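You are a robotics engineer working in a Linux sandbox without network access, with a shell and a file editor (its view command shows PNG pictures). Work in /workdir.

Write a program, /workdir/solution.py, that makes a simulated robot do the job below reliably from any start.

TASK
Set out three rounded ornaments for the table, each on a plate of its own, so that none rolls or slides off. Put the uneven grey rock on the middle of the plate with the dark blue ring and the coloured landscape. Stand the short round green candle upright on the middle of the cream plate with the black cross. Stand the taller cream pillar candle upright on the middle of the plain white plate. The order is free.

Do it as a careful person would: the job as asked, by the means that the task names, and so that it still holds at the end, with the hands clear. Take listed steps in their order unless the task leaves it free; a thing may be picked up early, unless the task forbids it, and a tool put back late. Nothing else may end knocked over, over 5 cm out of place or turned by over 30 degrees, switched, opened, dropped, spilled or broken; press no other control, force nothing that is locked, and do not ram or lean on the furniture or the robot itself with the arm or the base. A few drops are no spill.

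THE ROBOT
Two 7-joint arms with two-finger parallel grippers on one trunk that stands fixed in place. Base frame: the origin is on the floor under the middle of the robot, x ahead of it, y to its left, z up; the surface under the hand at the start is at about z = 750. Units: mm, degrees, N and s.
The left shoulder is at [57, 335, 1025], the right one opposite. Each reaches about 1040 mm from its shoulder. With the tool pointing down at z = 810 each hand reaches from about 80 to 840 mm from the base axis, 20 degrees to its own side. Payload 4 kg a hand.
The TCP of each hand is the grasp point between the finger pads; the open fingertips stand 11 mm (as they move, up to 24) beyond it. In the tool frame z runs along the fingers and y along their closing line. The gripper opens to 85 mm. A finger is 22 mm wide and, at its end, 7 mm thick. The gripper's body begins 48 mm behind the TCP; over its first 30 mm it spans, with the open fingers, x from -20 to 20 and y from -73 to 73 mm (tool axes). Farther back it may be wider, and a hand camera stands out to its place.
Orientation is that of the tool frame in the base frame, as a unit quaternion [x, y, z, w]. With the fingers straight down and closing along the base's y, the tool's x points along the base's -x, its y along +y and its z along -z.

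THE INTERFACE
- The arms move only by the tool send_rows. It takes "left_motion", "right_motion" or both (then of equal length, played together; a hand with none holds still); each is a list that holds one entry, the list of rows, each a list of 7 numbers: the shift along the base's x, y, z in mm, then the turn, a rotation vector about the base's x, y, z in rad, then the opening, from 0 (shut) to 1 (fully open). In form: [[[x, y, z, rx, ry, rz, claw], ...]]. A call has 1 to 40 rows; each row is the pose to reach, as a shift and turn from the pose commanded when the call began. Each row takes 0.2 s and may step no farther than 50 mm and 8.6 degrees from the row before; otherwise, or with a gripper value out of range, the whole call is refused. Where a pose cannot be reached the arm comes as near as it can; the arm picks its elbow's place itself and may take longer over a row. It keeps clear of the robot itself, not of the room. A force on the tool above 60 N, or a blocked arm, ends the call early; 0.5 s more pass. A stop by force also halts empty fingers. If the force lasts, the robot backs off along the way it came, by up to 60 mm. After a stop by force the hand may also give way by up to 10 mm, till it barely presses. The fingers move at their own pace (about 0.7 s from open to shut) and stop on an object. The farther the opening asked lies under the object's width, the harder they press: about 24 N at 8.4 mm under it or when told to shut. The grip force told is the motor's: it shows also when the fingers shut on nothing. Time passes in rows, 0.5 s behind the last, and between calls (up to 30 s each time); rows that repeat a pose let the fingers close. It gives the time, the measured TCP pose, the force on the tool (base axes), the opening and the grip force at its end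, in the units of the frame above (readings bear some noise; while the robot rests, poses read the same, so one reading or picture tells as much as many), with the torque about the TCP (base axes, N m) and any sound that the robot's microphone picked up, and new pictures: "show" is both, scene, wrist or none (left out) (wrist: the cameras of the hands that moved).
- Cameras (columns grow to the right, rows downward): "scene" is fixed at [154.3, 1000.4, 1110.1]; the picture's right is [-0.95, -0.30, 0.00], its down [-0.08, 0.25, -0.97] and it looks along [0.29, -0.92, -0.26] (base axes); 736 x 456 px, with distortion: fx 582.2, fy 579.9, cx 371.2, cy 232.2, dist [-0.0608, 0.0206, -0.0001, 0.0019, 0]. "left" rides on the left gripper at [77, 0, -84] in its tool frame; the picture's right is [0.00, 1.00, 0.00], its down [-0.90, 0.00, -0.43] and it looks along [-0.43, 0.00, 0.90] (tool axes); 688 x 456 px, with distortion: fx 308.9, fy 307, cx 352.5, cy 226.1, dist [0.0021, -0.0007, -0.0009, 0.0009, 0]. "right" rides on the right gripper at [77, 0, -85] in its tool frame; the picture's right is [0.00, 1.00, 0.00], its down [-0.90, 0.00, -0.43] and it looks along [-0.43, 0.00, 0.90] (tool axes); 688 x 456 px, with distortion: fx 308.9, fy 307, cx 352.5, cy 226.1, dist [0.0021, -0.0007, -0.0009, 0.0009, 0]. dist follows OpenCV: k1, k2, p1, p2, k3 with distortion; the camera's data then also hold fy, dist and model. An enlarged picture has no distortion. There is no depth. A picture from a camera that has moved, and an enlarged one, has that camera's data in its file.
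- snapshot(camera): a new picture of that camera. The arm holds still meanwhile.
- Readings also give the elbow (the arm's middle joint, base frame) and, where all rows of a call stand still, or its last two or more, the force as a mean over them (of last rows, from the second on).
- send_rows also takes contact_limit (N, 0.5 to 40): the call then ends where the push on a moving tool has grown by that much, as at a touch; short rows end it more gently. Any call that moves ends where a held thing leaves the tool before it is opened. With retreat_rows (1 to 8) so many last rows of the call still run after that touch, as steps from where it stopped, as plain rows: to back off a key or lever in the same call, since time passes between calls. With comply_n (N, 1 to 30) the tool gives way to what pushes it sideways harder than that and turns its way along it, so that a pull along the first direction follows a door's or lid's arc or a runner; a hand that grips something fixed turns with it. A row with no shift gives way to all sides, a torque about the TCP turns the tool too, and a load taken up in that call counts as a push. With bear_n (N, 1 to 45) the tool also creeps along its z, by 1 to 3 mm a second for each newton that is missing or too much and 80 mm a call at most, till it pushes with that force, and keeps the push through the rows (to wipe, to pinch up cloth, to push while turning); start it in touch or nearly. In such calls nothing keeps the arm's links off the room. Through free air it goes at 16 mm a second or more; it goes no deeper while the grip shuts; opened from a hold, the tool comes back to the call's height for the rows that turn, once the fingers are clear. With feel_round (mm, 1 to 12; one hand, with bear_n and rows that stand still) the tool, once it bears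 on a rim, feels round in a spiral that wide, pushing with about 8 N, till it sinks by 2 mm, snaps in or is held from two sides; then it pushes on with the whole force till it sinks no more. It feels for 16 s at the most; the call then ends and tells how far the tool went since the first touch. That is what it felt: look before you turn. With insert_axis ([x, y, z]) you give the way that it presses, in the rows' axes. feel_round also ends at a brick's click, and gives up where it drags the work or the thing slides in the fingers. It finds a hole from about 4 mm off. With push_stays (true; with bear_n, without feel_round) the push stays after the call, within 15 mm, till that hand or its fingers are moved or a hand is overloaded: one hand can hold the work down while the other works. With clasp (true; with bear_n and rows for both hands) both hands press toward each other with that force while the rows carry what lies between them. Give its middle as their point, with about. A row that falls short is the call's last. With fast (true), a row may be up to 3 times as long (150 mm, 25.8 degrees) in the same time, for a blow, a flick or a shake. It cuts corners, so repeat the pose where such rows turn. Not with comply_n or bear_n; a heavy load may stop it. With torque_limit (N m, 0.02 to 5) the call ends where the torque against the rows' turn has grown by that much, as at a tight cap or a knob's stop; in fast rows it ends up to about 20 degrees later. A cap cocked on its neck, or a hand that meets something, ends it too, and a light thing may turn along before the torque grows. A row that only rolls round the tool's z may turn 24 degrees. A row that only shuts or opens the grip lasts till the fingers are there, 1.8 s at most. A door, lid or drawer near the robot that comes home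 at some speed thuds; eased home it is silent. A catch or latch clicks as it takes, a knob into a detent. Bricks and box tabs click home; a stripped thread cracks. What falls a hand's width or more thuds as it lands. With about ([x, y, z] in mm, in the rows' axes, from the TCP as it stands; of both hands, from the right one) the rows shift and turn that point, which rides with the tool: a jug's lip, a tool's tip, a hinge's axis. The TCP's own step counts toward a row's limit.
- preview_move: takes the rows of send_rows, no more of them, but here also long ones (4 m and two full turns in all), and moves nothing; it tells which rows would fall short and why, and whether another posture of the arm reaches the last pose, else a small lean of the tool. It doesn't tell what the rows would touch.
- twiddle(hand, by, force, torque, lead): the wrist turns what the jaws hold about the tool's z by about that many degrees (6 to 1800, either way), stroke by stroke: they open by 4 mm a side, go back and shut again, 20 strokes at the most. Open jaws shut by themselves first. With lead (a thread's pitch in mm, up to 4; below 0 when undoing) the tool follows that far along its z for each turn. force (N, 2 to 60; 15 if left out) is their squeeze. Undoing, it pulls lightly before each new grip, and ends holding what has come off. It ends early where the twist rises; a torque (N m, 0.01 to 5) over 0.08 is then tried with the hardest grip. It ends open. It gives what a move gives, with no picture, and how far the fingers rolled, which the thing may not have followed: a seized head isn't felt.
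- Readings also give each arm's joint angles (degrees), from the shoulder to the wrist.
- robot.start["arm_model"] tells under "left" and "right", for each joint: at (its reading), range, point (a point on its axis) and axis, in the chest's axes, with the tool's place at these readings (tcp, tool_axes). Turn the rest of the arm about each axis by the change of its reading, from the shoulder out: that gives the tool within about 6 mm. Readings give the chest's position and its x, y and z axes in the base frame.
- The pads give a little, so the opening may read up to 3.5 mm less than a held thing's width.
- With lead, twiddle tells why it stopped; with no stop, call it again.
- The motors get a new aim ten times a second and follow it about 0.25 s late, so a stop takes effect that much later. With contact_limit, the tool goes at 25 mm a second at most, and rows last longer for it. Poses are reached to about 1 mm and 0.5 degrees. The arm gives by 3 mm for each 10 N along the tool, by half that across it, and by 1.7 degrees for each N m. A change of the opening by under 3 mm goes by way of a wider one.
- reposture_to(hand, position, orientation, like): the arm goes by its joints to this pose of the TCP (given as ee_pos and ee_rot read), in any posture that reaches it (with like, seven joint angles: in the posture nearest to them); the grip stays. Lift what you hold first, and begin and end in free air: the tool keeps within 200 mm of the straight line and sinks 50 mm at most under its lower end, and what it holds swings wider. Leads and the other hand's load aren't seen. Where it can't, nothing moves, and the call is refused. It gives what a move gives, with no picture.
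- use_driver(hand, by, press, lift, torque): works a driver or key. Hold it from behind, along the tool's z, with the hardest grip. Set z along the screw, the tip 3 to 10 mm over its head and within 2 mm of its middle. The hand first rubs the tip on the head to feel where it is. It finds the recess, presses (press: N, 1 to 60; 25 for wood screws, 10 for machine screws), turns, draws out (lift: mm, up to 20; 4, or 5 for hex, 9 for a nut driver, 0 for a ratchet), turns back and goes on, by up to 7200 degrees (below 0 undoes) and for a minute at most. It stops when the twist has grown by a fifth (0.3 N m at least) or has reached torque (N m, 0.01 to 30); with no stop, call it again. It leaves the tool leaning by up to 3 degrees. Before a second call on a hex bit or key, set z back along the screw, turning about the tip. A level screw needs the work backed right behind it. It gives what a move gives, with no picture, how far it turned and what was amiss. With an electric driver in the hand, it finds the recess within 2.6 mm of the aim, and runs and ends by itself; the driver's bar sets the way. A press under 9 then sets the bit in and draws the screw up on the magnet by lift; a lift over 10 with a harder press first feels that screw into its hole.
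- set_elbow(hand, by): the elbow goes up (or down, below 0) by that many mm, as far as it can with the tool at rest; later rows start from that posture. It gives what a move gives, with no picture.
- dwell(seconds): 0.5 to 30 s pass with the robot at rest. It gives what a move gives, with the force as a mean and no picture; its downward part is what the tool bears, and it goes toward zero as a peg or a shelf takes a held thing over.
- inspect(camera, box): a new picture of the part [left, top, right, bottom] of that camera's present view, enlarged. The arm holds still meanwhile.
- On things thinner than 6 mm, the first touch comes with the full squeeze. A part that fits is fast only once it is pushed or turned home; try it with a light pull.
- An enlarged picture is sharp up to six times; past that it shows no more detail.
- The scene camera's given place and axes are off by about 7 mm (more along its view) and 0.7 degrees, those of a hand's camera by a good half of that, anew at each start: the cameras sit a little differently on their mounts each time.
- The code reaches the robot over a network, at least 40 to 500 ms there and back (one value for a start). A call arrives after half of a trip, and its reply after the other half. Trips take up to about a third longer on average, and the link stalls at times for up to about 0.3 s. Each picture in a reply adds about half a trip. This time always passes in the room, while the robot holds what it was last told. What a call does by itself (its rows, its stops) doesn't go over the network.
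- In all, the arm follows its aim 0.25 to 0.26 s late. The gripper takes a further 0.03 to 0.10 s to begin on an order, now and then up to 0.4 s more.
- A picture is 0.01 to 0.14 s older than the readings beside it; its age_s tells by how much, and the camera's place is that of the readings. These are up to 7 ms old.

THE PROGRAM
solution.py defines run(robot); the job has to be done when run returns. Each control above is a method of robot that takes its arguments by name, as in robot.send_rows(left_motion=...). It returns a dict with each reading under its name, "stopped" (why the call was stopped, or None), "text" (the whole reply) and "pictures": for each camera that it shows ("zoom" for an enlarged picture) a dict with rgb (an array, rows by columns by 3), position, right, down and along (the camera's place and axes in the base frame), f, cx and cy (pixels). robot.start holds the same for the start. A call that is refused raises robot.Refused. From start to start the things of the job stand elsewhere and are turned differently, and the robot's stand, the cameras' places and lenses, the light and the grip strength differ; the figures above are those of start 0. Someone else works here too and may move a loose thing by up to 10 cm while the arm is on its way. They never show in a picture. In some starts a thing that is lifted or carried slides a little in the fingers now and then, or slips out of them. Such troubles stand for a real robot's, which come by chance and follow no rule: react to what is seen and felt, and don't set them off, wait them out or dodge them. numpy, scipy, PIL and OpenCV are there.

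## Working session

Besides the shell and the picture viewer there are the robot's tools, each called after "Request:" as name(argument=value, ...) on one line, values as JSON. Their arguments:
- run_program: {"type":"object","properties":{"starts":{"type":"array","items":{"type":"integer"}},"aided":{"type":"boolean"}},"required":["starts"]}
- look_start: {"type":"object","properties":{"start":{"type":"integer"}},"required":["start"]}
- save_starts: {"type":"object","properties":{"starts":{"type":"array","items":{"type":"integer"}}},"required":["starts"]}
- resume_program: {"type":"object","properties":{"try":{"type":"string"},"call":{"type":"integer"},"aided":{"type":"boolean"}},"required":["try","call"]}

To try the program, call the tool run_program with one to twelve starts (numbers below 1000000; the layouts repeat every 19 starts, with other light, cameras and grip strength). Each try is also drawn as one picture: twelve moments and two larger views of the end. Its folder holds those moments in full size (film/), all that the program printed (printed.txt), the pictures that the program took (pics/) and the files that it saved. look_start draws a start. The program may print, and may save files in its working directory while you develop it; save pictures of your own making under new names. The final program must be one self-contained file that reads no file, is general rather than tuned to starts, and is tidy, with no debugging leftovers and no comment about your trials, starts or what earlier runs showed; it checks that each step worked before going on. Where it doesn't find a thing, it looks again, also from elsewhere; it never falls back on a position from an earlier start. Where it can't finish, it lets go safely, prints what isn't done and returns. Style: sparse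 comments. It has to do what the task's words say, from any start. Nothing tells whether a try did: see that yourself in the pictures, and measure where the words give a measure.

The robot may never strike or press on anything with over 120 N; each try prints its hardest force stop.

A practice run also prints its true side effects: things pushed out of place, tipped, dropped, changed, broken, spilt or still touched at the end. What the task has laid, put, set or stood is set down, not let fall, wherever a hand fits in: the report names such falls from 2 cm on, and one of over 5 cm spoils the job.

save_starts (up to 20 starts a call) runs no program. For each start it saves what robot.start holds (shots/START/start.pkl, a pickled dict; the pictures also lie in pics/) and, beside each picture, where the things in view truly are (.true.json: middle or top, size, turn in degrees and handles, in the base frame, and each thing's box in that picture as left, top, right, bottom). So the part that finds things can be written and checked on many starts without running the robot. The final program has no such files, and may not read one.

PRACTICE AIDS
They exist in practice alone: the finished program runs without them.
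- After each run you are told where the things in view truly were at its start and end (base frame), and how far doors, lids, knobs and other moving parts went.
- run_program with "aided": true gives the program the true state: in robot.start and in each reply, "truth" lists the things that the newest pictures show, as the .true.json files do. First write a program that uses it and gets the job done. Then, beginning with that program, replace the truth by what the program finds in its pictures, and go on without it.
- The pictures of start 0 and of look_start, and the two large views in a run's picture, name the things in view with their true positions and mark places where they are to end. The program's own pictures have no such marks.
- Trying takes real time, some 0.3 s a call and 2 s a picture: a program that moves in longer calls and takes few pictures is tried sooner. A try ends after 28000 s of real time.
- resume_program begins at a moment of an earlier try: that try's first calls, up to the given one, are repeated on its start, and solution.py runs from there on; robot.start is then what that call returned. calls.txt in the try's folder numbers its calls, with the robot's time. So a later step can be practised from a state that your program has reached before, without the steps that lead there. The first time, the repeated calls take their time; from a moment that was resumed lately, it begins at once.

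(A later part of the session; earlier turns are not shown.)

Request:
run_program(starts=[200,201,202,203,204,205,206,207,208,209], aided=false)

```text
start 200: the program ran to its end; ended at 185 s after 113 calls; force stops 0; side effects: none; picture: runs/020_start200/film.png
truly, at the start (base frame, mm): grey rock middle [853.0, -387.0, 773.0], turned 93.0 degrees; painted lake plate middle [519.0, -368.0, 759.0], turned 88.0 degrees; green candle middle [781.0, 127.0, 776.0], turned -171.0 degrees; painted cross plate middle [790.0, -160.0, 759.0], turned -85.0 degrees; cream pillar candle middle [524.0, 380.0, 804.0], turned 123.0 degrees; side plate middle [430.0, 88.0, 760.0], turned 178.0 degrees; smoked plastic grounds cup middle [409.0, -721.0, 778.0], turned 172.0 degrees; black coffee scoop middle [520.0, -730.0, 756.0], turned 142.0 degrees; black chamber stand middle [588.0, -664.0, 786.0], turned 180.0 degrees; mug middle [700.0, 350.0, 797.0], turned -160.0 degrees; paper towel middle [571.0, -634.0, 753.0], its own corners [[688.0, -604.0, 752.0], [492.0, -555.0, 760.0], [460.0, -665.0, 751.0], [664.0, -715.0, 751.0]], 93% lying open; bamboo stirring paddle middle [627.0, -646.0, 772.0], turned 142.0 degrees; mug middle [850.0, 330.0, 797.0], turned 150.0 degrees; teaspoon middle [640.0, 480.0, 757.0], turned -10.0 degrees
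truly, at the end (base frame, mm): grey rock middle [518.0, -369.0, 791.0], turned 28.0 degrees; painted lake plate middle [519.0, -368.0, 759.0], turned 88.0 degrees; green candle middle [790.0, -160.0, 794.0], turned 170.0 degrees; painted cross plate middle [790.0, -160.0, 759.0], turned -85.0 degrees; cream pillar candle middle [430.0, 89.0, 810.0], turned 110.0 degrees; side plate middle [430.0, 88.0, 760.0], turned 178.0 degrees; paper towel middle [571.0, -634.0, 753.0], its own corners [[688.0, -604.0, 752.0], [492.0, -555.0, 760.0], [460.0, -665.0, 751.0], [664.0, -715.0, 751.0]], 93% lying open; bamboo stirring paddle middle [627.0, -646.0, 772.0], turned 142.0 degrees; black chamber stand middle [588.0, -664.0, 786.0], turned 180.0 degrees; smoked plastic grounds cup middle [409.0, -721.0, 778.0], turned 172.0 degrees; black coffee scoop middle [520.0, -730.0, 756.0], turned 142.0 degrees; mug middle [700.0, 350.0, 797.0], turned -160.0 degrees; gas knob middle [748.0, -528.0, 789.0], turned to 0.0 degrees (shut 0.0, open 120.0); butane burner middle [743.0, -565.0, 792.0], turned 171.0 degrees
truly, parts that move: igniter button slides from 0 (shut) to 4 (open) mm: -0 at the start, -0 to -0 on the way, -0 at the end; gas knob turns from 0 (shut) to 120 (open) degrees: 0 at the start, 0 to 0 on the way, 0 at the end
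The cream pillar candle: it was not between the fingers.
The grey rock stands on the landscape plate.
The green candle stands on the cross plate.
The cream pillar candle stands on the white plate.

start 201: the program ran to its end; ended at 204 s after 112 calls; force stops 0; side effects: none; picture: runs/020_start201/film.png
truly, at the start (base frame, mm): grey rock middle [527.0, -505.0, 773.0], turned 142.0 degrees; painted lake plate middle [377.0, -278.0, 759.0], turned 132.0 degrees; green candle middle [721.0, 183.0, 776.0], turned -53.0 degrees; painted cross plate middle [771.0, -125.0, 759.0], turned 118.0 degrees; cream pillar candle middle [351.0, 371.0, 804.0], turned -152.0 degrees; side plate middle [404.0, 39.0, 760.0], turned 109.0 degrees; gas knob middle [698.0, -528.0, 789.0], turned to 0.0 degrees (shut 0.0, open 120.0); mug middle [650.0, 350.0, 797.0], turned -160.0 degrees; butane burner middle [693.0, -565.0, 792.0], turned 171.0 degrees
truly, at the end (base frame, mm): grey rock middle [376.0, -282.0, 791.0], turned -91.0 degrees; painted lake plate middle [377.0, -278.0, 759.0], turned 132.0 degrees; green candle middle [769.0, -125.0, 794.0], turned -75.0 degrees; painted cross plate middle [771.0, -125.0, 759.0], turned 118.0 degrees; cream pillar candle middle [404.0, 39.0, 810.0], turned 167.0 degrees; side plate middle [404.0, 39.0, 760.0], turned 109.0 degrees; bamboo stirring paddle middle [577.0, -646.0, 772.0], turned 142.0 degrees; paper towel middle [521.0, -634.0, 753.0], its own corners [[638.0, -604.0, 752.0], [442.0, -555.0, 760.0], [410.0, -665.0, 751.0], [614.0, -715.0, 751.0]], 93% lying open; black chamber stand middle [538.0, -664.0, 786.0], turned 180.0 degrees; gas knob middle [698.0, -528.0, 789.0], turned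 to 0.0 degrees (shut 0.0, open 120.0); mug middle [650.0, 350.0, 797.0], turned -160.0 degrees; black coffee scoop middle [470.0, -730.0, 756.0], turned 142.0 degrees; smoked plastic grounds cup middle [359.0, -721.0, 778.0], turned 172.0 degrees; butane burner middle [693.0, -565.0, 792.0], turned 171.0 degrees; glass brewing chamber middle [839.0, -696.0, 979.0], turned 174.0 degrees
truly, parts that move: gas knob turns from 0 (shut) to 120 (open) degrees: 0 at the start, 0 to 0 on the way, 0 at the end; igniter button slides from 0 (shut) to 4 (open) mm: -0 at the start, -0 to -0 on the way, -0 at the end; dial turns from 0 (shut) to 355 (open) degrees: 0 at the start, 0 to 0 on the way, 0 at the end
The grey rock stands on the landscape plate.
The green candle stands on the cross plate.
The cream pillar candle stands on the white plate.

start 202: the program ran to its end; ended at 186 s after 105 calls; force stops 0; side effects: none; picture: runs/020_start202/film.png
truly, at the start (base frame, mm): grey rock middle [576.0, -157.0, 773.0], turned 18.0 degrees; painted lake plate middle [454.0, -389.0, 759.0], turned 120.0 degrees; green candle middle [764.0, 97.0, 776.0], turned -52.0 degrees; painted cross plate middle [797.0, -185.0, 759.0], turned 98.0 degrees; cream pillar candle middle [294.0, 348.0, 804.0], turned 39.0 degrees; side plate middle [363.0, 152.0, 760.0], turned -111.0 degrees; mug middle [650.0, 300.0, 797.0], turned -160.0 degrees; mug middle [800.0, 280.0, 797.0], turned 150.0 degrees; teaspoon middle [590.0, 430.0, 757.0], turned -10.0 degrees; gas knob middle [699.0, -578.0, 789.0], turned to 0.0 degrees (shut 0.0, open 120.0)
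truly, at the end (base frame, mm): grey rock middle [453.0, -387.0, 791.0], turned 24.0 degrees; painted lake plate middle [454.0, -389.0, 759.0], turned 120.0 degrees; green candle middle [797.0, -180.0, 794.0], turned -57.0 degrees; painted cross plate middle [797.0, -185.0, 759.0], turned 98.0 degrees; cream pillar candle middle [362.0, 153.0, 810.0], turned 4.0 degrees; side plate middle [363.0, 152.0, 760.0], turned -111.0 degrees; teaspoon middle [590.0, 430.0, 757.0], turned -10.0 degrees; sponge middle [630.0, 600.0, 766.0]; paper towel middle [521.0, -683.0, 753.0], its own corners [[638.0, -654.0, 752.0], [442.0, -605.0, 760.0], [411.0, -715.0, 751.0], [614.0, -765.0, 751.0]], 93% lying open; bamboo stirring paddle middle [577.0, -696.0, 772.0], turned 142.0 degrees; black chamber stand middle [538.0, -714.0, 786.0], turned -180.0 degrees; gas knob middle [699.0, -578.0, 789.0], turned to 0.0 degrees (shut 0.0, open 120.0); mug middle [650.0, 300.0, 797.0], turned -160.0 degrees; butane burner middle [693.0, -615.0, 792.0], turned 171.0 degrees; black coffee scoop middle [470.0, -780.0, 756.0], turned 142.0 degrees; smoked plastic grounds cup middle [359.0, -771.0, 778.0], turned 172.0 degrees
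truly, parts that move: gas knob turns from 0 (shut) to 120 (open) degrees: 0 at the start, 0 to 0 on the way, 0 at the end
The grey rock stands on the landscape plate.
The green candle stands on the cross plate.
The cream pillar candle stands on the white plate.

start 203: the program ran to its end; ended at 210 s after 107 calls; force stops 0; side effects: none; picture: runs/020_start203/film.png
truly, at the start (base frame, mm): grey rock middle [538.0, -439.0, 773.0], turned -103.0 degrees; painted lake plate middle [420.0, -217.0, 759.0], turned -86.0 degrees; green candle middle [618.0, 44.0, 776.0], turned -38.0 degrees; painted cross plate middle [738.0, -198.0, 759.0], turned 169.0 degrees; cream pillar candle middle [484.0, 279.0, 804.0], turned 166.0 degrees; side plate middle [362.0, 70.0, 760.0], turned 30.0 degrees; mug middle [650.0, 350.0, 797.0], turned -160.0 degrees; mug middle [800.0, 330.0, 797.0], turned 150.0 degrees; butane burner middle [693.0, -565.0, 792.0], turned 171.0 degrees; teaspoon middle [590.0, 480.0, 757.0], turned -10.0 degrees; paper towel middle [521.0, -634.0, 753.0], its own corners [[638.0, -604.0, 752.0], [442.0, -555.0, 760.0], [410.0, -665.0, 751.0], [614.0, -715.0, 751.0]], 93% lying open; bamboo stirring paddle middle [577.0, -646.0, 772.0], turned 142.0 degrees; igniter button middle [687.0, -597.0, 795.0], slid to -0.0 (shut 0.0, open 4.0); black chamber stand middle [538.0, -664.0, 786.0], turned 180.0 degrees
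truly, at the end (base frame, mm): grey rock middle [417.0, -217.0, 791.0], turned -146.0 degrees; painted lake plate middle [420.0, -217.0, 759.0], turned -86.0 degrees; green candle middle [737.0, -198.0, 794.0], turned -61.0 degrees; painted cross plate middle [738.0, -198.0, 759.0], turned 169.0 degrees; cream pillar candle middle [361.0, 71.0, 810.0], turned 131.0 degrees; side plate middle [362.0, 70.0, 760.0], turned 30.0 degrees; bamboo stirring paddle middle [577.0, -646.0, 772.0], turned 142.0 degrees; paper towel middle [521.0, -634.0, 753.0], its own corners [[638.0, -604.0, 752.0], [442.0, -555.0, 760.0], [410.0, -665.0, 751.0], [614.0, -715.0, 751.0]], 93% lying open; teaspoon middle [590.0, 480.0, 757.0], turned -10.0 degrees; black chamber stand middle [538.0, -664.0, 786.0], turned 180.0 degrees; mug middle [650.0, 350.0, 797.0], turned -160.0 degrees; black coffee scoop middle [470.0, -730.0, 756.0], turned 142.0 degrees; smoked plastic grounds cup middle [359.0, -721.0, 778.0], turned 172.0 degrees; sponge middle [630.0, 650.0, 766.0]; coaster middle [760.0, 490.0, 753.0], turned -170.0 degrees; glass brewing chamber middle [839.0, -696.0, 979.0], turned 174.0 degrees
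truly, parts that move: igniter button slides from 0 (shut) to 4 (open) mm: -0 at the start, -0 to -0 on the way, -0 at the end; gas knob turns from 0 (shut) to 120 (open) degrees: 0 at the start, 0 to 0 on the way, 0 at the end
The grey rock stands on the landscape plate.
The green candle stands on the cross plate.
The cream pillar candle stands on the white plate.

start 204: the program ran to its end; ended at 202 s after 105 calls; force stops 0; side effects: none; picture: runs/020_start204/film.png
truly, at the start (base frame, mm): grey rock middle [698.0, -207.0, 773.0], turned -9.0 degrees; painted lake plate middle [323.0, -377.0, 759.0], turned 48.0 degrees; green candle middle [523.0, -49.0, 776.0], turned -61.0 degrees; painted cross plate middle [755.0, 68.0, 759.0], turned -91.0 degrees; cream pillar candle middle [344.0, 253.0, 804.0], turned 98.0 degrees; side plate middle [304.0, 35.0, 760.0], turned 114.0 degrees; mug middle [600.0, 350.0, 797.0], turned -160.0 degrees; mug middle [750.0, 330.0, 797.0], turned 150.0 degrees; gas knob middle [648.0, -528.0, 789.0], turned to 0.0 degrees (shut 0.0, open 120.0); teaspoon middle [540.0, 480.0, 757.0], turned -10.0 degrees; butane burner middle [643.0, -565.0, 792.0], turned 171.0 degrees; igniter button middle [637.0, -597.0, 795.0], slid to -0.0 (shut 0.0, open 4.0)
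truly, at the end (base frame, mm): grey rock middle [324.0, -377.0, 791.0], turned -9.0 degrees; painted lake plate middle [323.0, -377.0, 759.0], turned 48.0 degrees; green candle middle [754.0, 69.0, 794.0], turned -45.0 degrees; painted cross plate middle [755.0, 68.0, 759.0], turned -91.0 degrees; cream pillar candle middle [303.0, 36.0, 810.0], turned 67.0 degrees; side plate middle [304.0, 35.0, 760.0], turned 114.0 degrees; teaspoon middle [540.0, 480.0, 757.0], turned -10.0 degrees; bamboo stirring paddle middle [527.0, -646.0, 772.0], turned 142.0 degrees; gas knob middle [648.0, -528.0, 789.0], turned to 0.0 degrees (shut 0.0, open 120.0); paper towel middle [471.0, -634.0, 753.0], its own corners [[588.0, -604.0, 752.0], [392.0, -555.0, 760.0], [360.0, -665.0, 751.0], [564.0, -715.0, 751.0]], 93% lying open; black chamber stand middle [488.0, -664.0, 786.0], turned 180.0 degrees; igniter button middle [637.0, -597.0, 795.0], slid to -0.0 (shut 0.0, open 4.0); mug middle [600.0, 350.0, 797.0], turned -160.0 degrees; butane burner middle [643.0, -565.0, 792.0], turned 171.0 degrees; sponge middle [580.0, 650.0, 766.0]; black coffee scoop middle [420.0, -730.0, 756.0], turned 142.0 degrees
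truly, parts that move: gas knob turns from 0 (shut) to 120 (open) degrees: 0 at the start, 0 to 0 on the way, 0 at the end; igniter button slides from 0 (shut) to 4 (open) mm: -0 at the start, -0 to -0 on the way, -0 at the end
The grey rock stands on the landscape plate.
The green candle stands on the cross plate.
The cream pillar candle stands on the white plate.

start 205: the program ran to its end; ended at 236 s after 137 calls; force stops 0; side effects: none; picture: runs/020_start205/film.png
truly, at the start (base frame, mm): grey rock middle [654.0, -108.0, 773.0], turned -88.0 degrees; painted lake plate middle [449.0, -284.0, 759.0], turned 156.0 degrees; green candle middle [612.0, 266.0, 776.0], turned -124.0 degrees; painted cross plate middle [826.0, -7.0, 759.0], turned -177.0 degrees; cream pillar candle middle [405.0, 429.0, 804.0], turned -18.0 degrees; side plate middle [434.0, 25.0, 760.0], turned 63.0 degrees; mug middle [700.0, 400.0, 797.0], turned -160.0 degrees; gas knob middle [748.0, -478.0, 789.0], turned to 0.0 degrees (shut 0.0, open 120.0)
truly, at the end (base frame, mm): grey rock middle [445.0, -288.0, 791.0], turned -111.0 degrees; painted lake plate middle [449.0, -284.0, 759.0], turned 156.0 degrees; green candle middle [824.0, -6.0, 794.0], turned -148.0 degrees; painted cross plate middle [826.0, -7.0, 759.0], turned -177.0 degrees; cream pillar candle middle [433.0, 25.0, 810.0], turned -36.0 degrees; side plate middle [434.0, 25.0, 760.0], turned 63.0 degrees; smoked plastic grounds cup middle [409.0, -671.0, 778.0], turned 172.0 degrees; paper towel middle [571.0, -584.0, 753.0], its own corners [[688.0, -554.0, 752.0], [492.0, -505.0, 760.0], [460.0, -615.0, 751.0], [664.0, -665.0, 751.0]], 93% lying open; black chamber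 stand middle [588.0, -614.0, 786.0], turned 180.0 degrees; bamboo stirring paddle middle [627.0, -596.0, 772.0], turned 142.0 degrees; black coffee scoop middle [520.0, -680.0, 756.0], turned 142.0 degrees; teaspoon middle [640.0, 530.0, 757.0], turned -10.0 degrees; mug middle [700.0, 400.0, 797.0], turned -160.0 degrees; gas knob middle [748.0, -478.0, 789.0], turned to 0.0 degrees (shut 0.0, open 120.0); butane burner middle [743.0, -515.0, 792.0], turned 171.0 degrees; sponge middle [680.0, 700.0, 766.0]
truly, parts that move: gas knob turns from 0 (shut) to 120 (open) degrees: 0 at the start, 0 to 0 on the way, 0 at the end; igniter button slides from 0 (shut) to 4 (open) mm: -0 at the start, -0 to -0 on the way, -0 at the end
The grey rock: it was not seen under the hand.
The grey rock: it was not seen under the hand.
The cream pillar candle: stopped in row 11 (left hand): the held thing left the tool; the commanded pose is now the measured one.
The grey rock stands on the landscape plate.
The green candle stands on the cross plate.
The cream pillar candle stands on the white plate.

start 206: the program ran to its end; ended at 204 s after 104 calls; force stops 0; side effects: none; picture: runs/020_start206/film.png
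truly, at the start (base frame, mm): grey rock middle [749.0, -489.0, 773.0], turned -124.0 degrees; painted lake plate middle [289.0, -315.0, 759.0], turned -93.0 degrees; green candle middle [590.0, 151.0, 776.0], turned -72.0 degrees; painted cross plate middle [747.0, -98.0, 759.0], turned 163.0 degrees; cream pillar candle middle [350.0, 433.0, 804.0], turned -137.0 degrees; side plate middle [406.0, 7.0, 760.0], turned 80.0 degrees; smoked plastic grounds cup middle [309.0, -721.0, 778.0], turned 172.0 degrees; black coffee scoop middle [420.0, -730.0, 756.0], turned 142.0 degrees; black chamber stand middle [488.0, -664.0, 786.0], turned 180.0 degrees; paper towel middle [471.0, -634.0, 753.0], its own corners [[588.0, -604.0, 752.0], [392.0, -555.0, 760.0], [360.0, -665.0, 751.0], [564.0, -715.0, 751.0]], 93% lying open; mug middle [600.0, 350.0, 797.0], turned -160.0 degrees; bamboo stirring paddle middle [527.0, -646.0, 772.0], turned 142.0 degrees
truly, at the end (base frame, mm): grey rock middle [283.0, -314.0, 791.0], turned -176.0 degrees; painted lake plate middle [289.0, -315.0, 759.0], turned -93.0 degrees; green candle middle [745.0, -99.0, 794.0], turned -96.0 degrees; painted cross plate middle [747.0, -98.0, 759.0], turned 163.0 degrees; cream pillar candle middle [406.0, 8.0, 810.0], turned 161.0 degrees; side plate middle [406.0, 7.0, 760.0], turned 80.0 degrees; teaspoon middle [540.0, 480.0, 757.0], turned -10.0 degrees; bamboo stirring paddle middle [527.0, -646.0, 772.0], turned 142.0 degrees; gas knob middle [648.0, -528.0, 789.0], turned to 0.0 degrees (shut 0.0, open 120.0); paper towel middle [471.0, -634.0, 753.0], its own corners [[588.0, -604.0, 752.0], [392.0, -555.0, 760.0], [360.0, -665.0, 751.0], [564.0, -715.0, 751.0]], 93% lying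 open; black chamber stand middle [488.0, -664.0, 786.0], turned 180.0 degrees; mug middle [600.0, 350.0, 797.0], turned -160.0 degrees; butane burner middle [643.0, -565.0, 792.0], turned 171.0 degrees; sponge middle [580.0, 650.0, 766.0]; black coffee scoop middle [420.0, -730.0, 756.0], turned 142.0 degrees; smoked plastic grounds cup middle [309.0, -721.0, 778.0], turned 172.0 degrees
truly, parts that move: gas knob turns from 0 (shut) to 120 (open) degrees: 0 at the start, 0 to 0 on the way, 0 at the end; igniter button slides from 0 (shut) to 4 (open) mm: -0 at the start, -0 to -0 on the way, -0 at the end
The grey rock stands on the landscape plate.
The green candle stands on the cross plate.
The cream pillar candle stands on the white plate.

start 207: the program ran to its end; ended at 196 s after 103 calls; force stops 0; side effects: none; picture: runs/020_start207/film.png
truly, at the start (base frame, mm): grey rock middle [742.0, -429.0, 773.0], turned 46.0 degrees; painted lake plate middle [317.0, -305.0, 759.0], turned -179.0 degrees; green candle middle [586.0, 122.0, 776.0], turned -174.0 degrees; painted cross plate middle [807.0, 50.0, 759.0], turned 180.0 degrees; cream pillar candle middle [322.0, 272.0, 804.0], turned 103.0 degrees; side plate middle [344.0, 40.0, 760.0], turned -149.0 degrees; mug middle [650.0, 350.0, 797.0], turned -160.0 degrees; gas knob middle [698.0, -528.0, 789.0], turned to 0.0 degrees (shut 0.0, open 120.0); butane burner middle [693.0, -565.0, 792.0], turned 171.0 degrees; igniter button middle [687.0, -597.0, 795.0], slid to -0.0 (shut 0.0, open 4.0); teaspoon middle [590.0, 480.0, 757.0], turned -10.0 degrees; bamboo stirring paddle middle [577.0, -646.0, 772.0], turned 142.0 degrees; mug middle [800.0, 330.0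, 797.0], turned 150.0 degrees; paper towel middle [521.0, -634.0, 753.0], its own corners [[638.0, -604.0, 752.0], [442.0, -555.0, 760.0], [410.0, -665.0, 751.0], [614.0, -715.0, 751.0]], 93% lying open; black chamber stand middle [538.0, -664.0, 786.0], turned 180.0 degrees
truly, at the end (base frame, mm): grey rock middle [316.0, -302.0, 791.0], turned -52.0 degrees; painted lake plate middle [317.0, -305.0, 759.0], turned -179.0 degrees; green candle middle [807.0, 50.0, 794.0], turned -173.0 degrees; painted cross plate middle [807.0, 50.0, 759.0], turned 180.0 degrees; cream pillar candle middle [344.0, 41.0, 810.0], turned 70.0 degrees; side plate middle [344.0, 40.0, 760.0], turned -149.0 degrees; bamboo stirring paddle middle [577.0, -646.0, 772.0], turned 142.0 degrees; paper towel middle [521.0, -634.0, 753.0], its own corners [[638.0, -604.0, 752.0], [442.0, -555.0, 760.0], [410.0, -665.0, 751.0], [614.0, -715.0, 751.0]], 93% lying open; black chamber stand middle [538.0, -664.0, 786.0], turned 180.0 degrees; mug middle [650.0, 350.0, 797.0], turned -160.0 degrees; gas knob middle [698.0, -528.0, 789.0], turned to 0.0 degrees (shut 0.0, open 120.0); black coffee scoop middle [470.0, -730.0, 756.0], turned 142.0 degrees; smoked plastic grounds cup middle [359.0, -721.0, 778.0], turned 172.0 degrees; butane burner middle [693.0, -565.0, 792.0], turned 171.0 degrees; coaster middle [760.0, 490.0, 753.0], turned -170.0 degrees; glass brewing chamber middle [839.0, -696.0, 979.0], turned 174.0 degrees
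truly, parts that move: gas knob turns from 0 (shut) to 120 (open) degrees: 0 at the start, 0 to 0 on the way, 0 at the end; igniter button slides from 0 (shut) to 4 (open) mm: -0 at the start, -0 to -0 on the way, -0 at the end
The grey rock stands on the landscape plate.
The green candle stands on the cross plate.
The cream pillar candle stands on the white plate.

start 208: the program ran to its end; ended at 170 s after 103 calls; force stops 0; side effects: none; picture: runs/020_start208/film.png
truly, at the start (base frame, mm): grey rock middle [864.0, -296.0, 773.0], turned 80.0 degrees; painted lake plate middle [472.0, -330.0, 759.0], turned 178.0 degrees; green candle middle [708.0, 181.0, 776.0], turned 32.0 degrees; painted cross plate middle [801.0, -103.0, 759.0], turned 174.0 degrees; cream pillar candle middle [372.0, 296.0, 804.0], turned 168.0 degrees; side plate middle [322.0, -88.0, 760.0], turned 179.0 degrees; smoked plastic grounds cup middle [359.0, -721.0, 778.0], turned 172.0 degrees; black coffee scoop middle [470.0, -730.0, 756.0], turned 142.0 degrees; black chamber stand middle [538.0, -664.0, 786.0], turned 180.0 degrees; paper towel middle [521.0, -634.0, 753.0], its own corners [[638.0, -604.0, 752.0], [442.0, -555.0, 760.0], [410.0, -665.0, 751.0], [614.0, -715.0, 751.0]], 93% lying open; mug middle [650.0, 350.0, 797.0], turned -160.0 degrees; bamboo stirring paddle middle [577.0, -646.0, 772.0], turned 142.0 degrees; mug middle [800.0, 330.0, 797.0], turned 150.0 degrees; teaspoon middle [590.0, 480.0, 757.0], turned -10.0 degrees; igniter button middle [687.0, -597.0, 795.0], slid to -0.0 (shut 0.0, open 4.0); butane burner middle [693.0, -565.0, 792.0], turned 171.0 degrees
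truly, at the end (base frame, mm): grey rock middle [474.0, -327.0, 791.0], turned 79.0 degrees; painted lake plate middle [472.0, -330.0, 759.0], turned 178.0 degrees; green candle middle [801.0, -103.0, 794.0], turned 11.0 degrees; painted cross plate middle [801.0, -103.0, 759.0], turned 174.0 degrees; cream pillar candle middle [321.0, -88.0, 810.0], turned 116.0 degrees; side plate middle [322.0, -88.0, 760.0], turned 179.0 degrees; teaspoon middle [590.0, 480.0, 757.0], turned -10.0 degrees; bamboo stirring paddle middle [577.0, -646.0, 772.0], turned 142.0 degrees; paper towel middle [521.0, -634.0, 753.0], its own corners [[638.0, -604.0, 752.0], [442.0, -555.0, 760.0], [410.0, -665.0, 751.0], [614.0, -715.0, 751.0]], 93% lying open; black chamber stand middle [538.0, -664.0, 786.0], turned 180.0 degrees; mug middle [650.0, 350.0, 797.0], turned -160.0 degrees; gas knob middle [698.0, -528.0, 789.0], turned to 0.0 degrees (shut 0.0, open 120.0); black coffee scoop middle [470.0, -730.0, 756.0], turned 142.0 degrees; sponge middle [630.0, 650.0, 766.0]; smoked plastic grounds cup middle [359.0, -721.0, 778.0], turned 172.0 degrees; butane burner middle [693.0, -565.0, 792.0], turned 171.0 degrees
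truly, parts that move: igniter button slides from 0 (shut) to 4 (open) mm: -0 at the start, -0 to -0 on the way, -0 at the end; gas knob turns from 0 (shut) to 120 (open) degrees: 0 at the start, 0 to 0 on the way, 0 at the end; dial turns from 0 (shut) to 355 (open) degrees: 0 at the start, 0 to 0 on the way, 0 at the end
The grey rock stands on the landscape plate.
The green candle stands on the cross plate.
The cream pillar candle stands on the white plate.

start 209: the program ran to its end; ended at 183 s after 103 calls; force stops 0; side effects: none; picture: runs/020_start209/film.png
truly, at the start (base frame, mm): grey rock middle [732.0, -332.0, 773.0], turned 64.0 degrees; painted lake plate middle [353.0, -298.0, 759.0], turned -99.0 degrees; green candle middle [529.0, 66.0, 776.0], turned 72.0 degrees; painted cross plate middle [802.0, -93.0, 759.0], turned 178.0 degrees; cream pillar candle middle [360.0, 497.0, 804.0], turned 0.0 degrees; side plate middle [432.0, 298.0, 760.0], turned -111.0 degrees; mug middle [650.0, 400.0, 797.0], turned -160.0 degrees; mug middle [800.0, 380.0, 797.0], turned 150.0 degrees; teaspoon middle [590.0, 530.0, 757.0], turned -10.0 degrees; gas knob middle [698.0, -478.0, 789.0], turned to 0.0 degrees (shut 0.0, open 120.0)
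truly, at the end (base frame, mm): grey rock middle [354.0, -298.0, 791.0], turned 23.0 degrees; painted lake plate middle [353.0, -298.0, 759.0], turned -99.0 degrees; green candle middle [800.0, -94.0, 794.0], turned 49.0 degrees; painted cross plate middle [802.0, -93.0, 759.0], turned 178.0 degrees; cream pillar candle middle [431.0, 297.0, 810.0], turned 11.0 degrees; side plate middle [432.0, 298.0, 760.0], turned -111.0 degrees; bamboo stirring paddle middle [577.0, -596.0, 772.0], turned 142.0 degrees; black chamber stand middle [538.0, -614.0, 786.0], turned 180.0 degrees; paper towel middle [521.0, -584.0, 753.0], its own corners [[638.0, -554.0, 752.0], [442.0, -505.0, 760.0], [410.0, -615.0, 751.0], [614.0, -665.0, 751.0]], 93% lying open; black coffee scoop middle [470.0, -680.0, 756.0], turned 142.0 degrees; teaspoon middle [590.0, 530.0, 757.0], turned -10.0 degrees; smoked plastic grounds cup middle [359.0, -671.0, 778.0], turned 172.0 degrees; mug middle [650.0, 400.0, 797.0], turned -160.0 degrees; gas knob middle [698.0, -478.0, 789.0], turned to 0.0 degrees (shut 0.0, open 120.0); butane burner middle [693.0, -515.0, 792.0], turned 171.0 degrees; sponge middle [630.0, 700.0, 766.0]
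truly, parts that move: gas knob turns from 0 (shut) to 120 (open) degrees: 0 at the start, 0 to 0 on the way, 0 at the end; igniter button slides from 0 (shut) to 4 (open) mm: -0 at the start, -0 to -0 on the way, -0 at the end
The grey rock stands on the landscape plate.
The green candle stands on the cross plate.
The cream pillar candle stands on the white plate.
```

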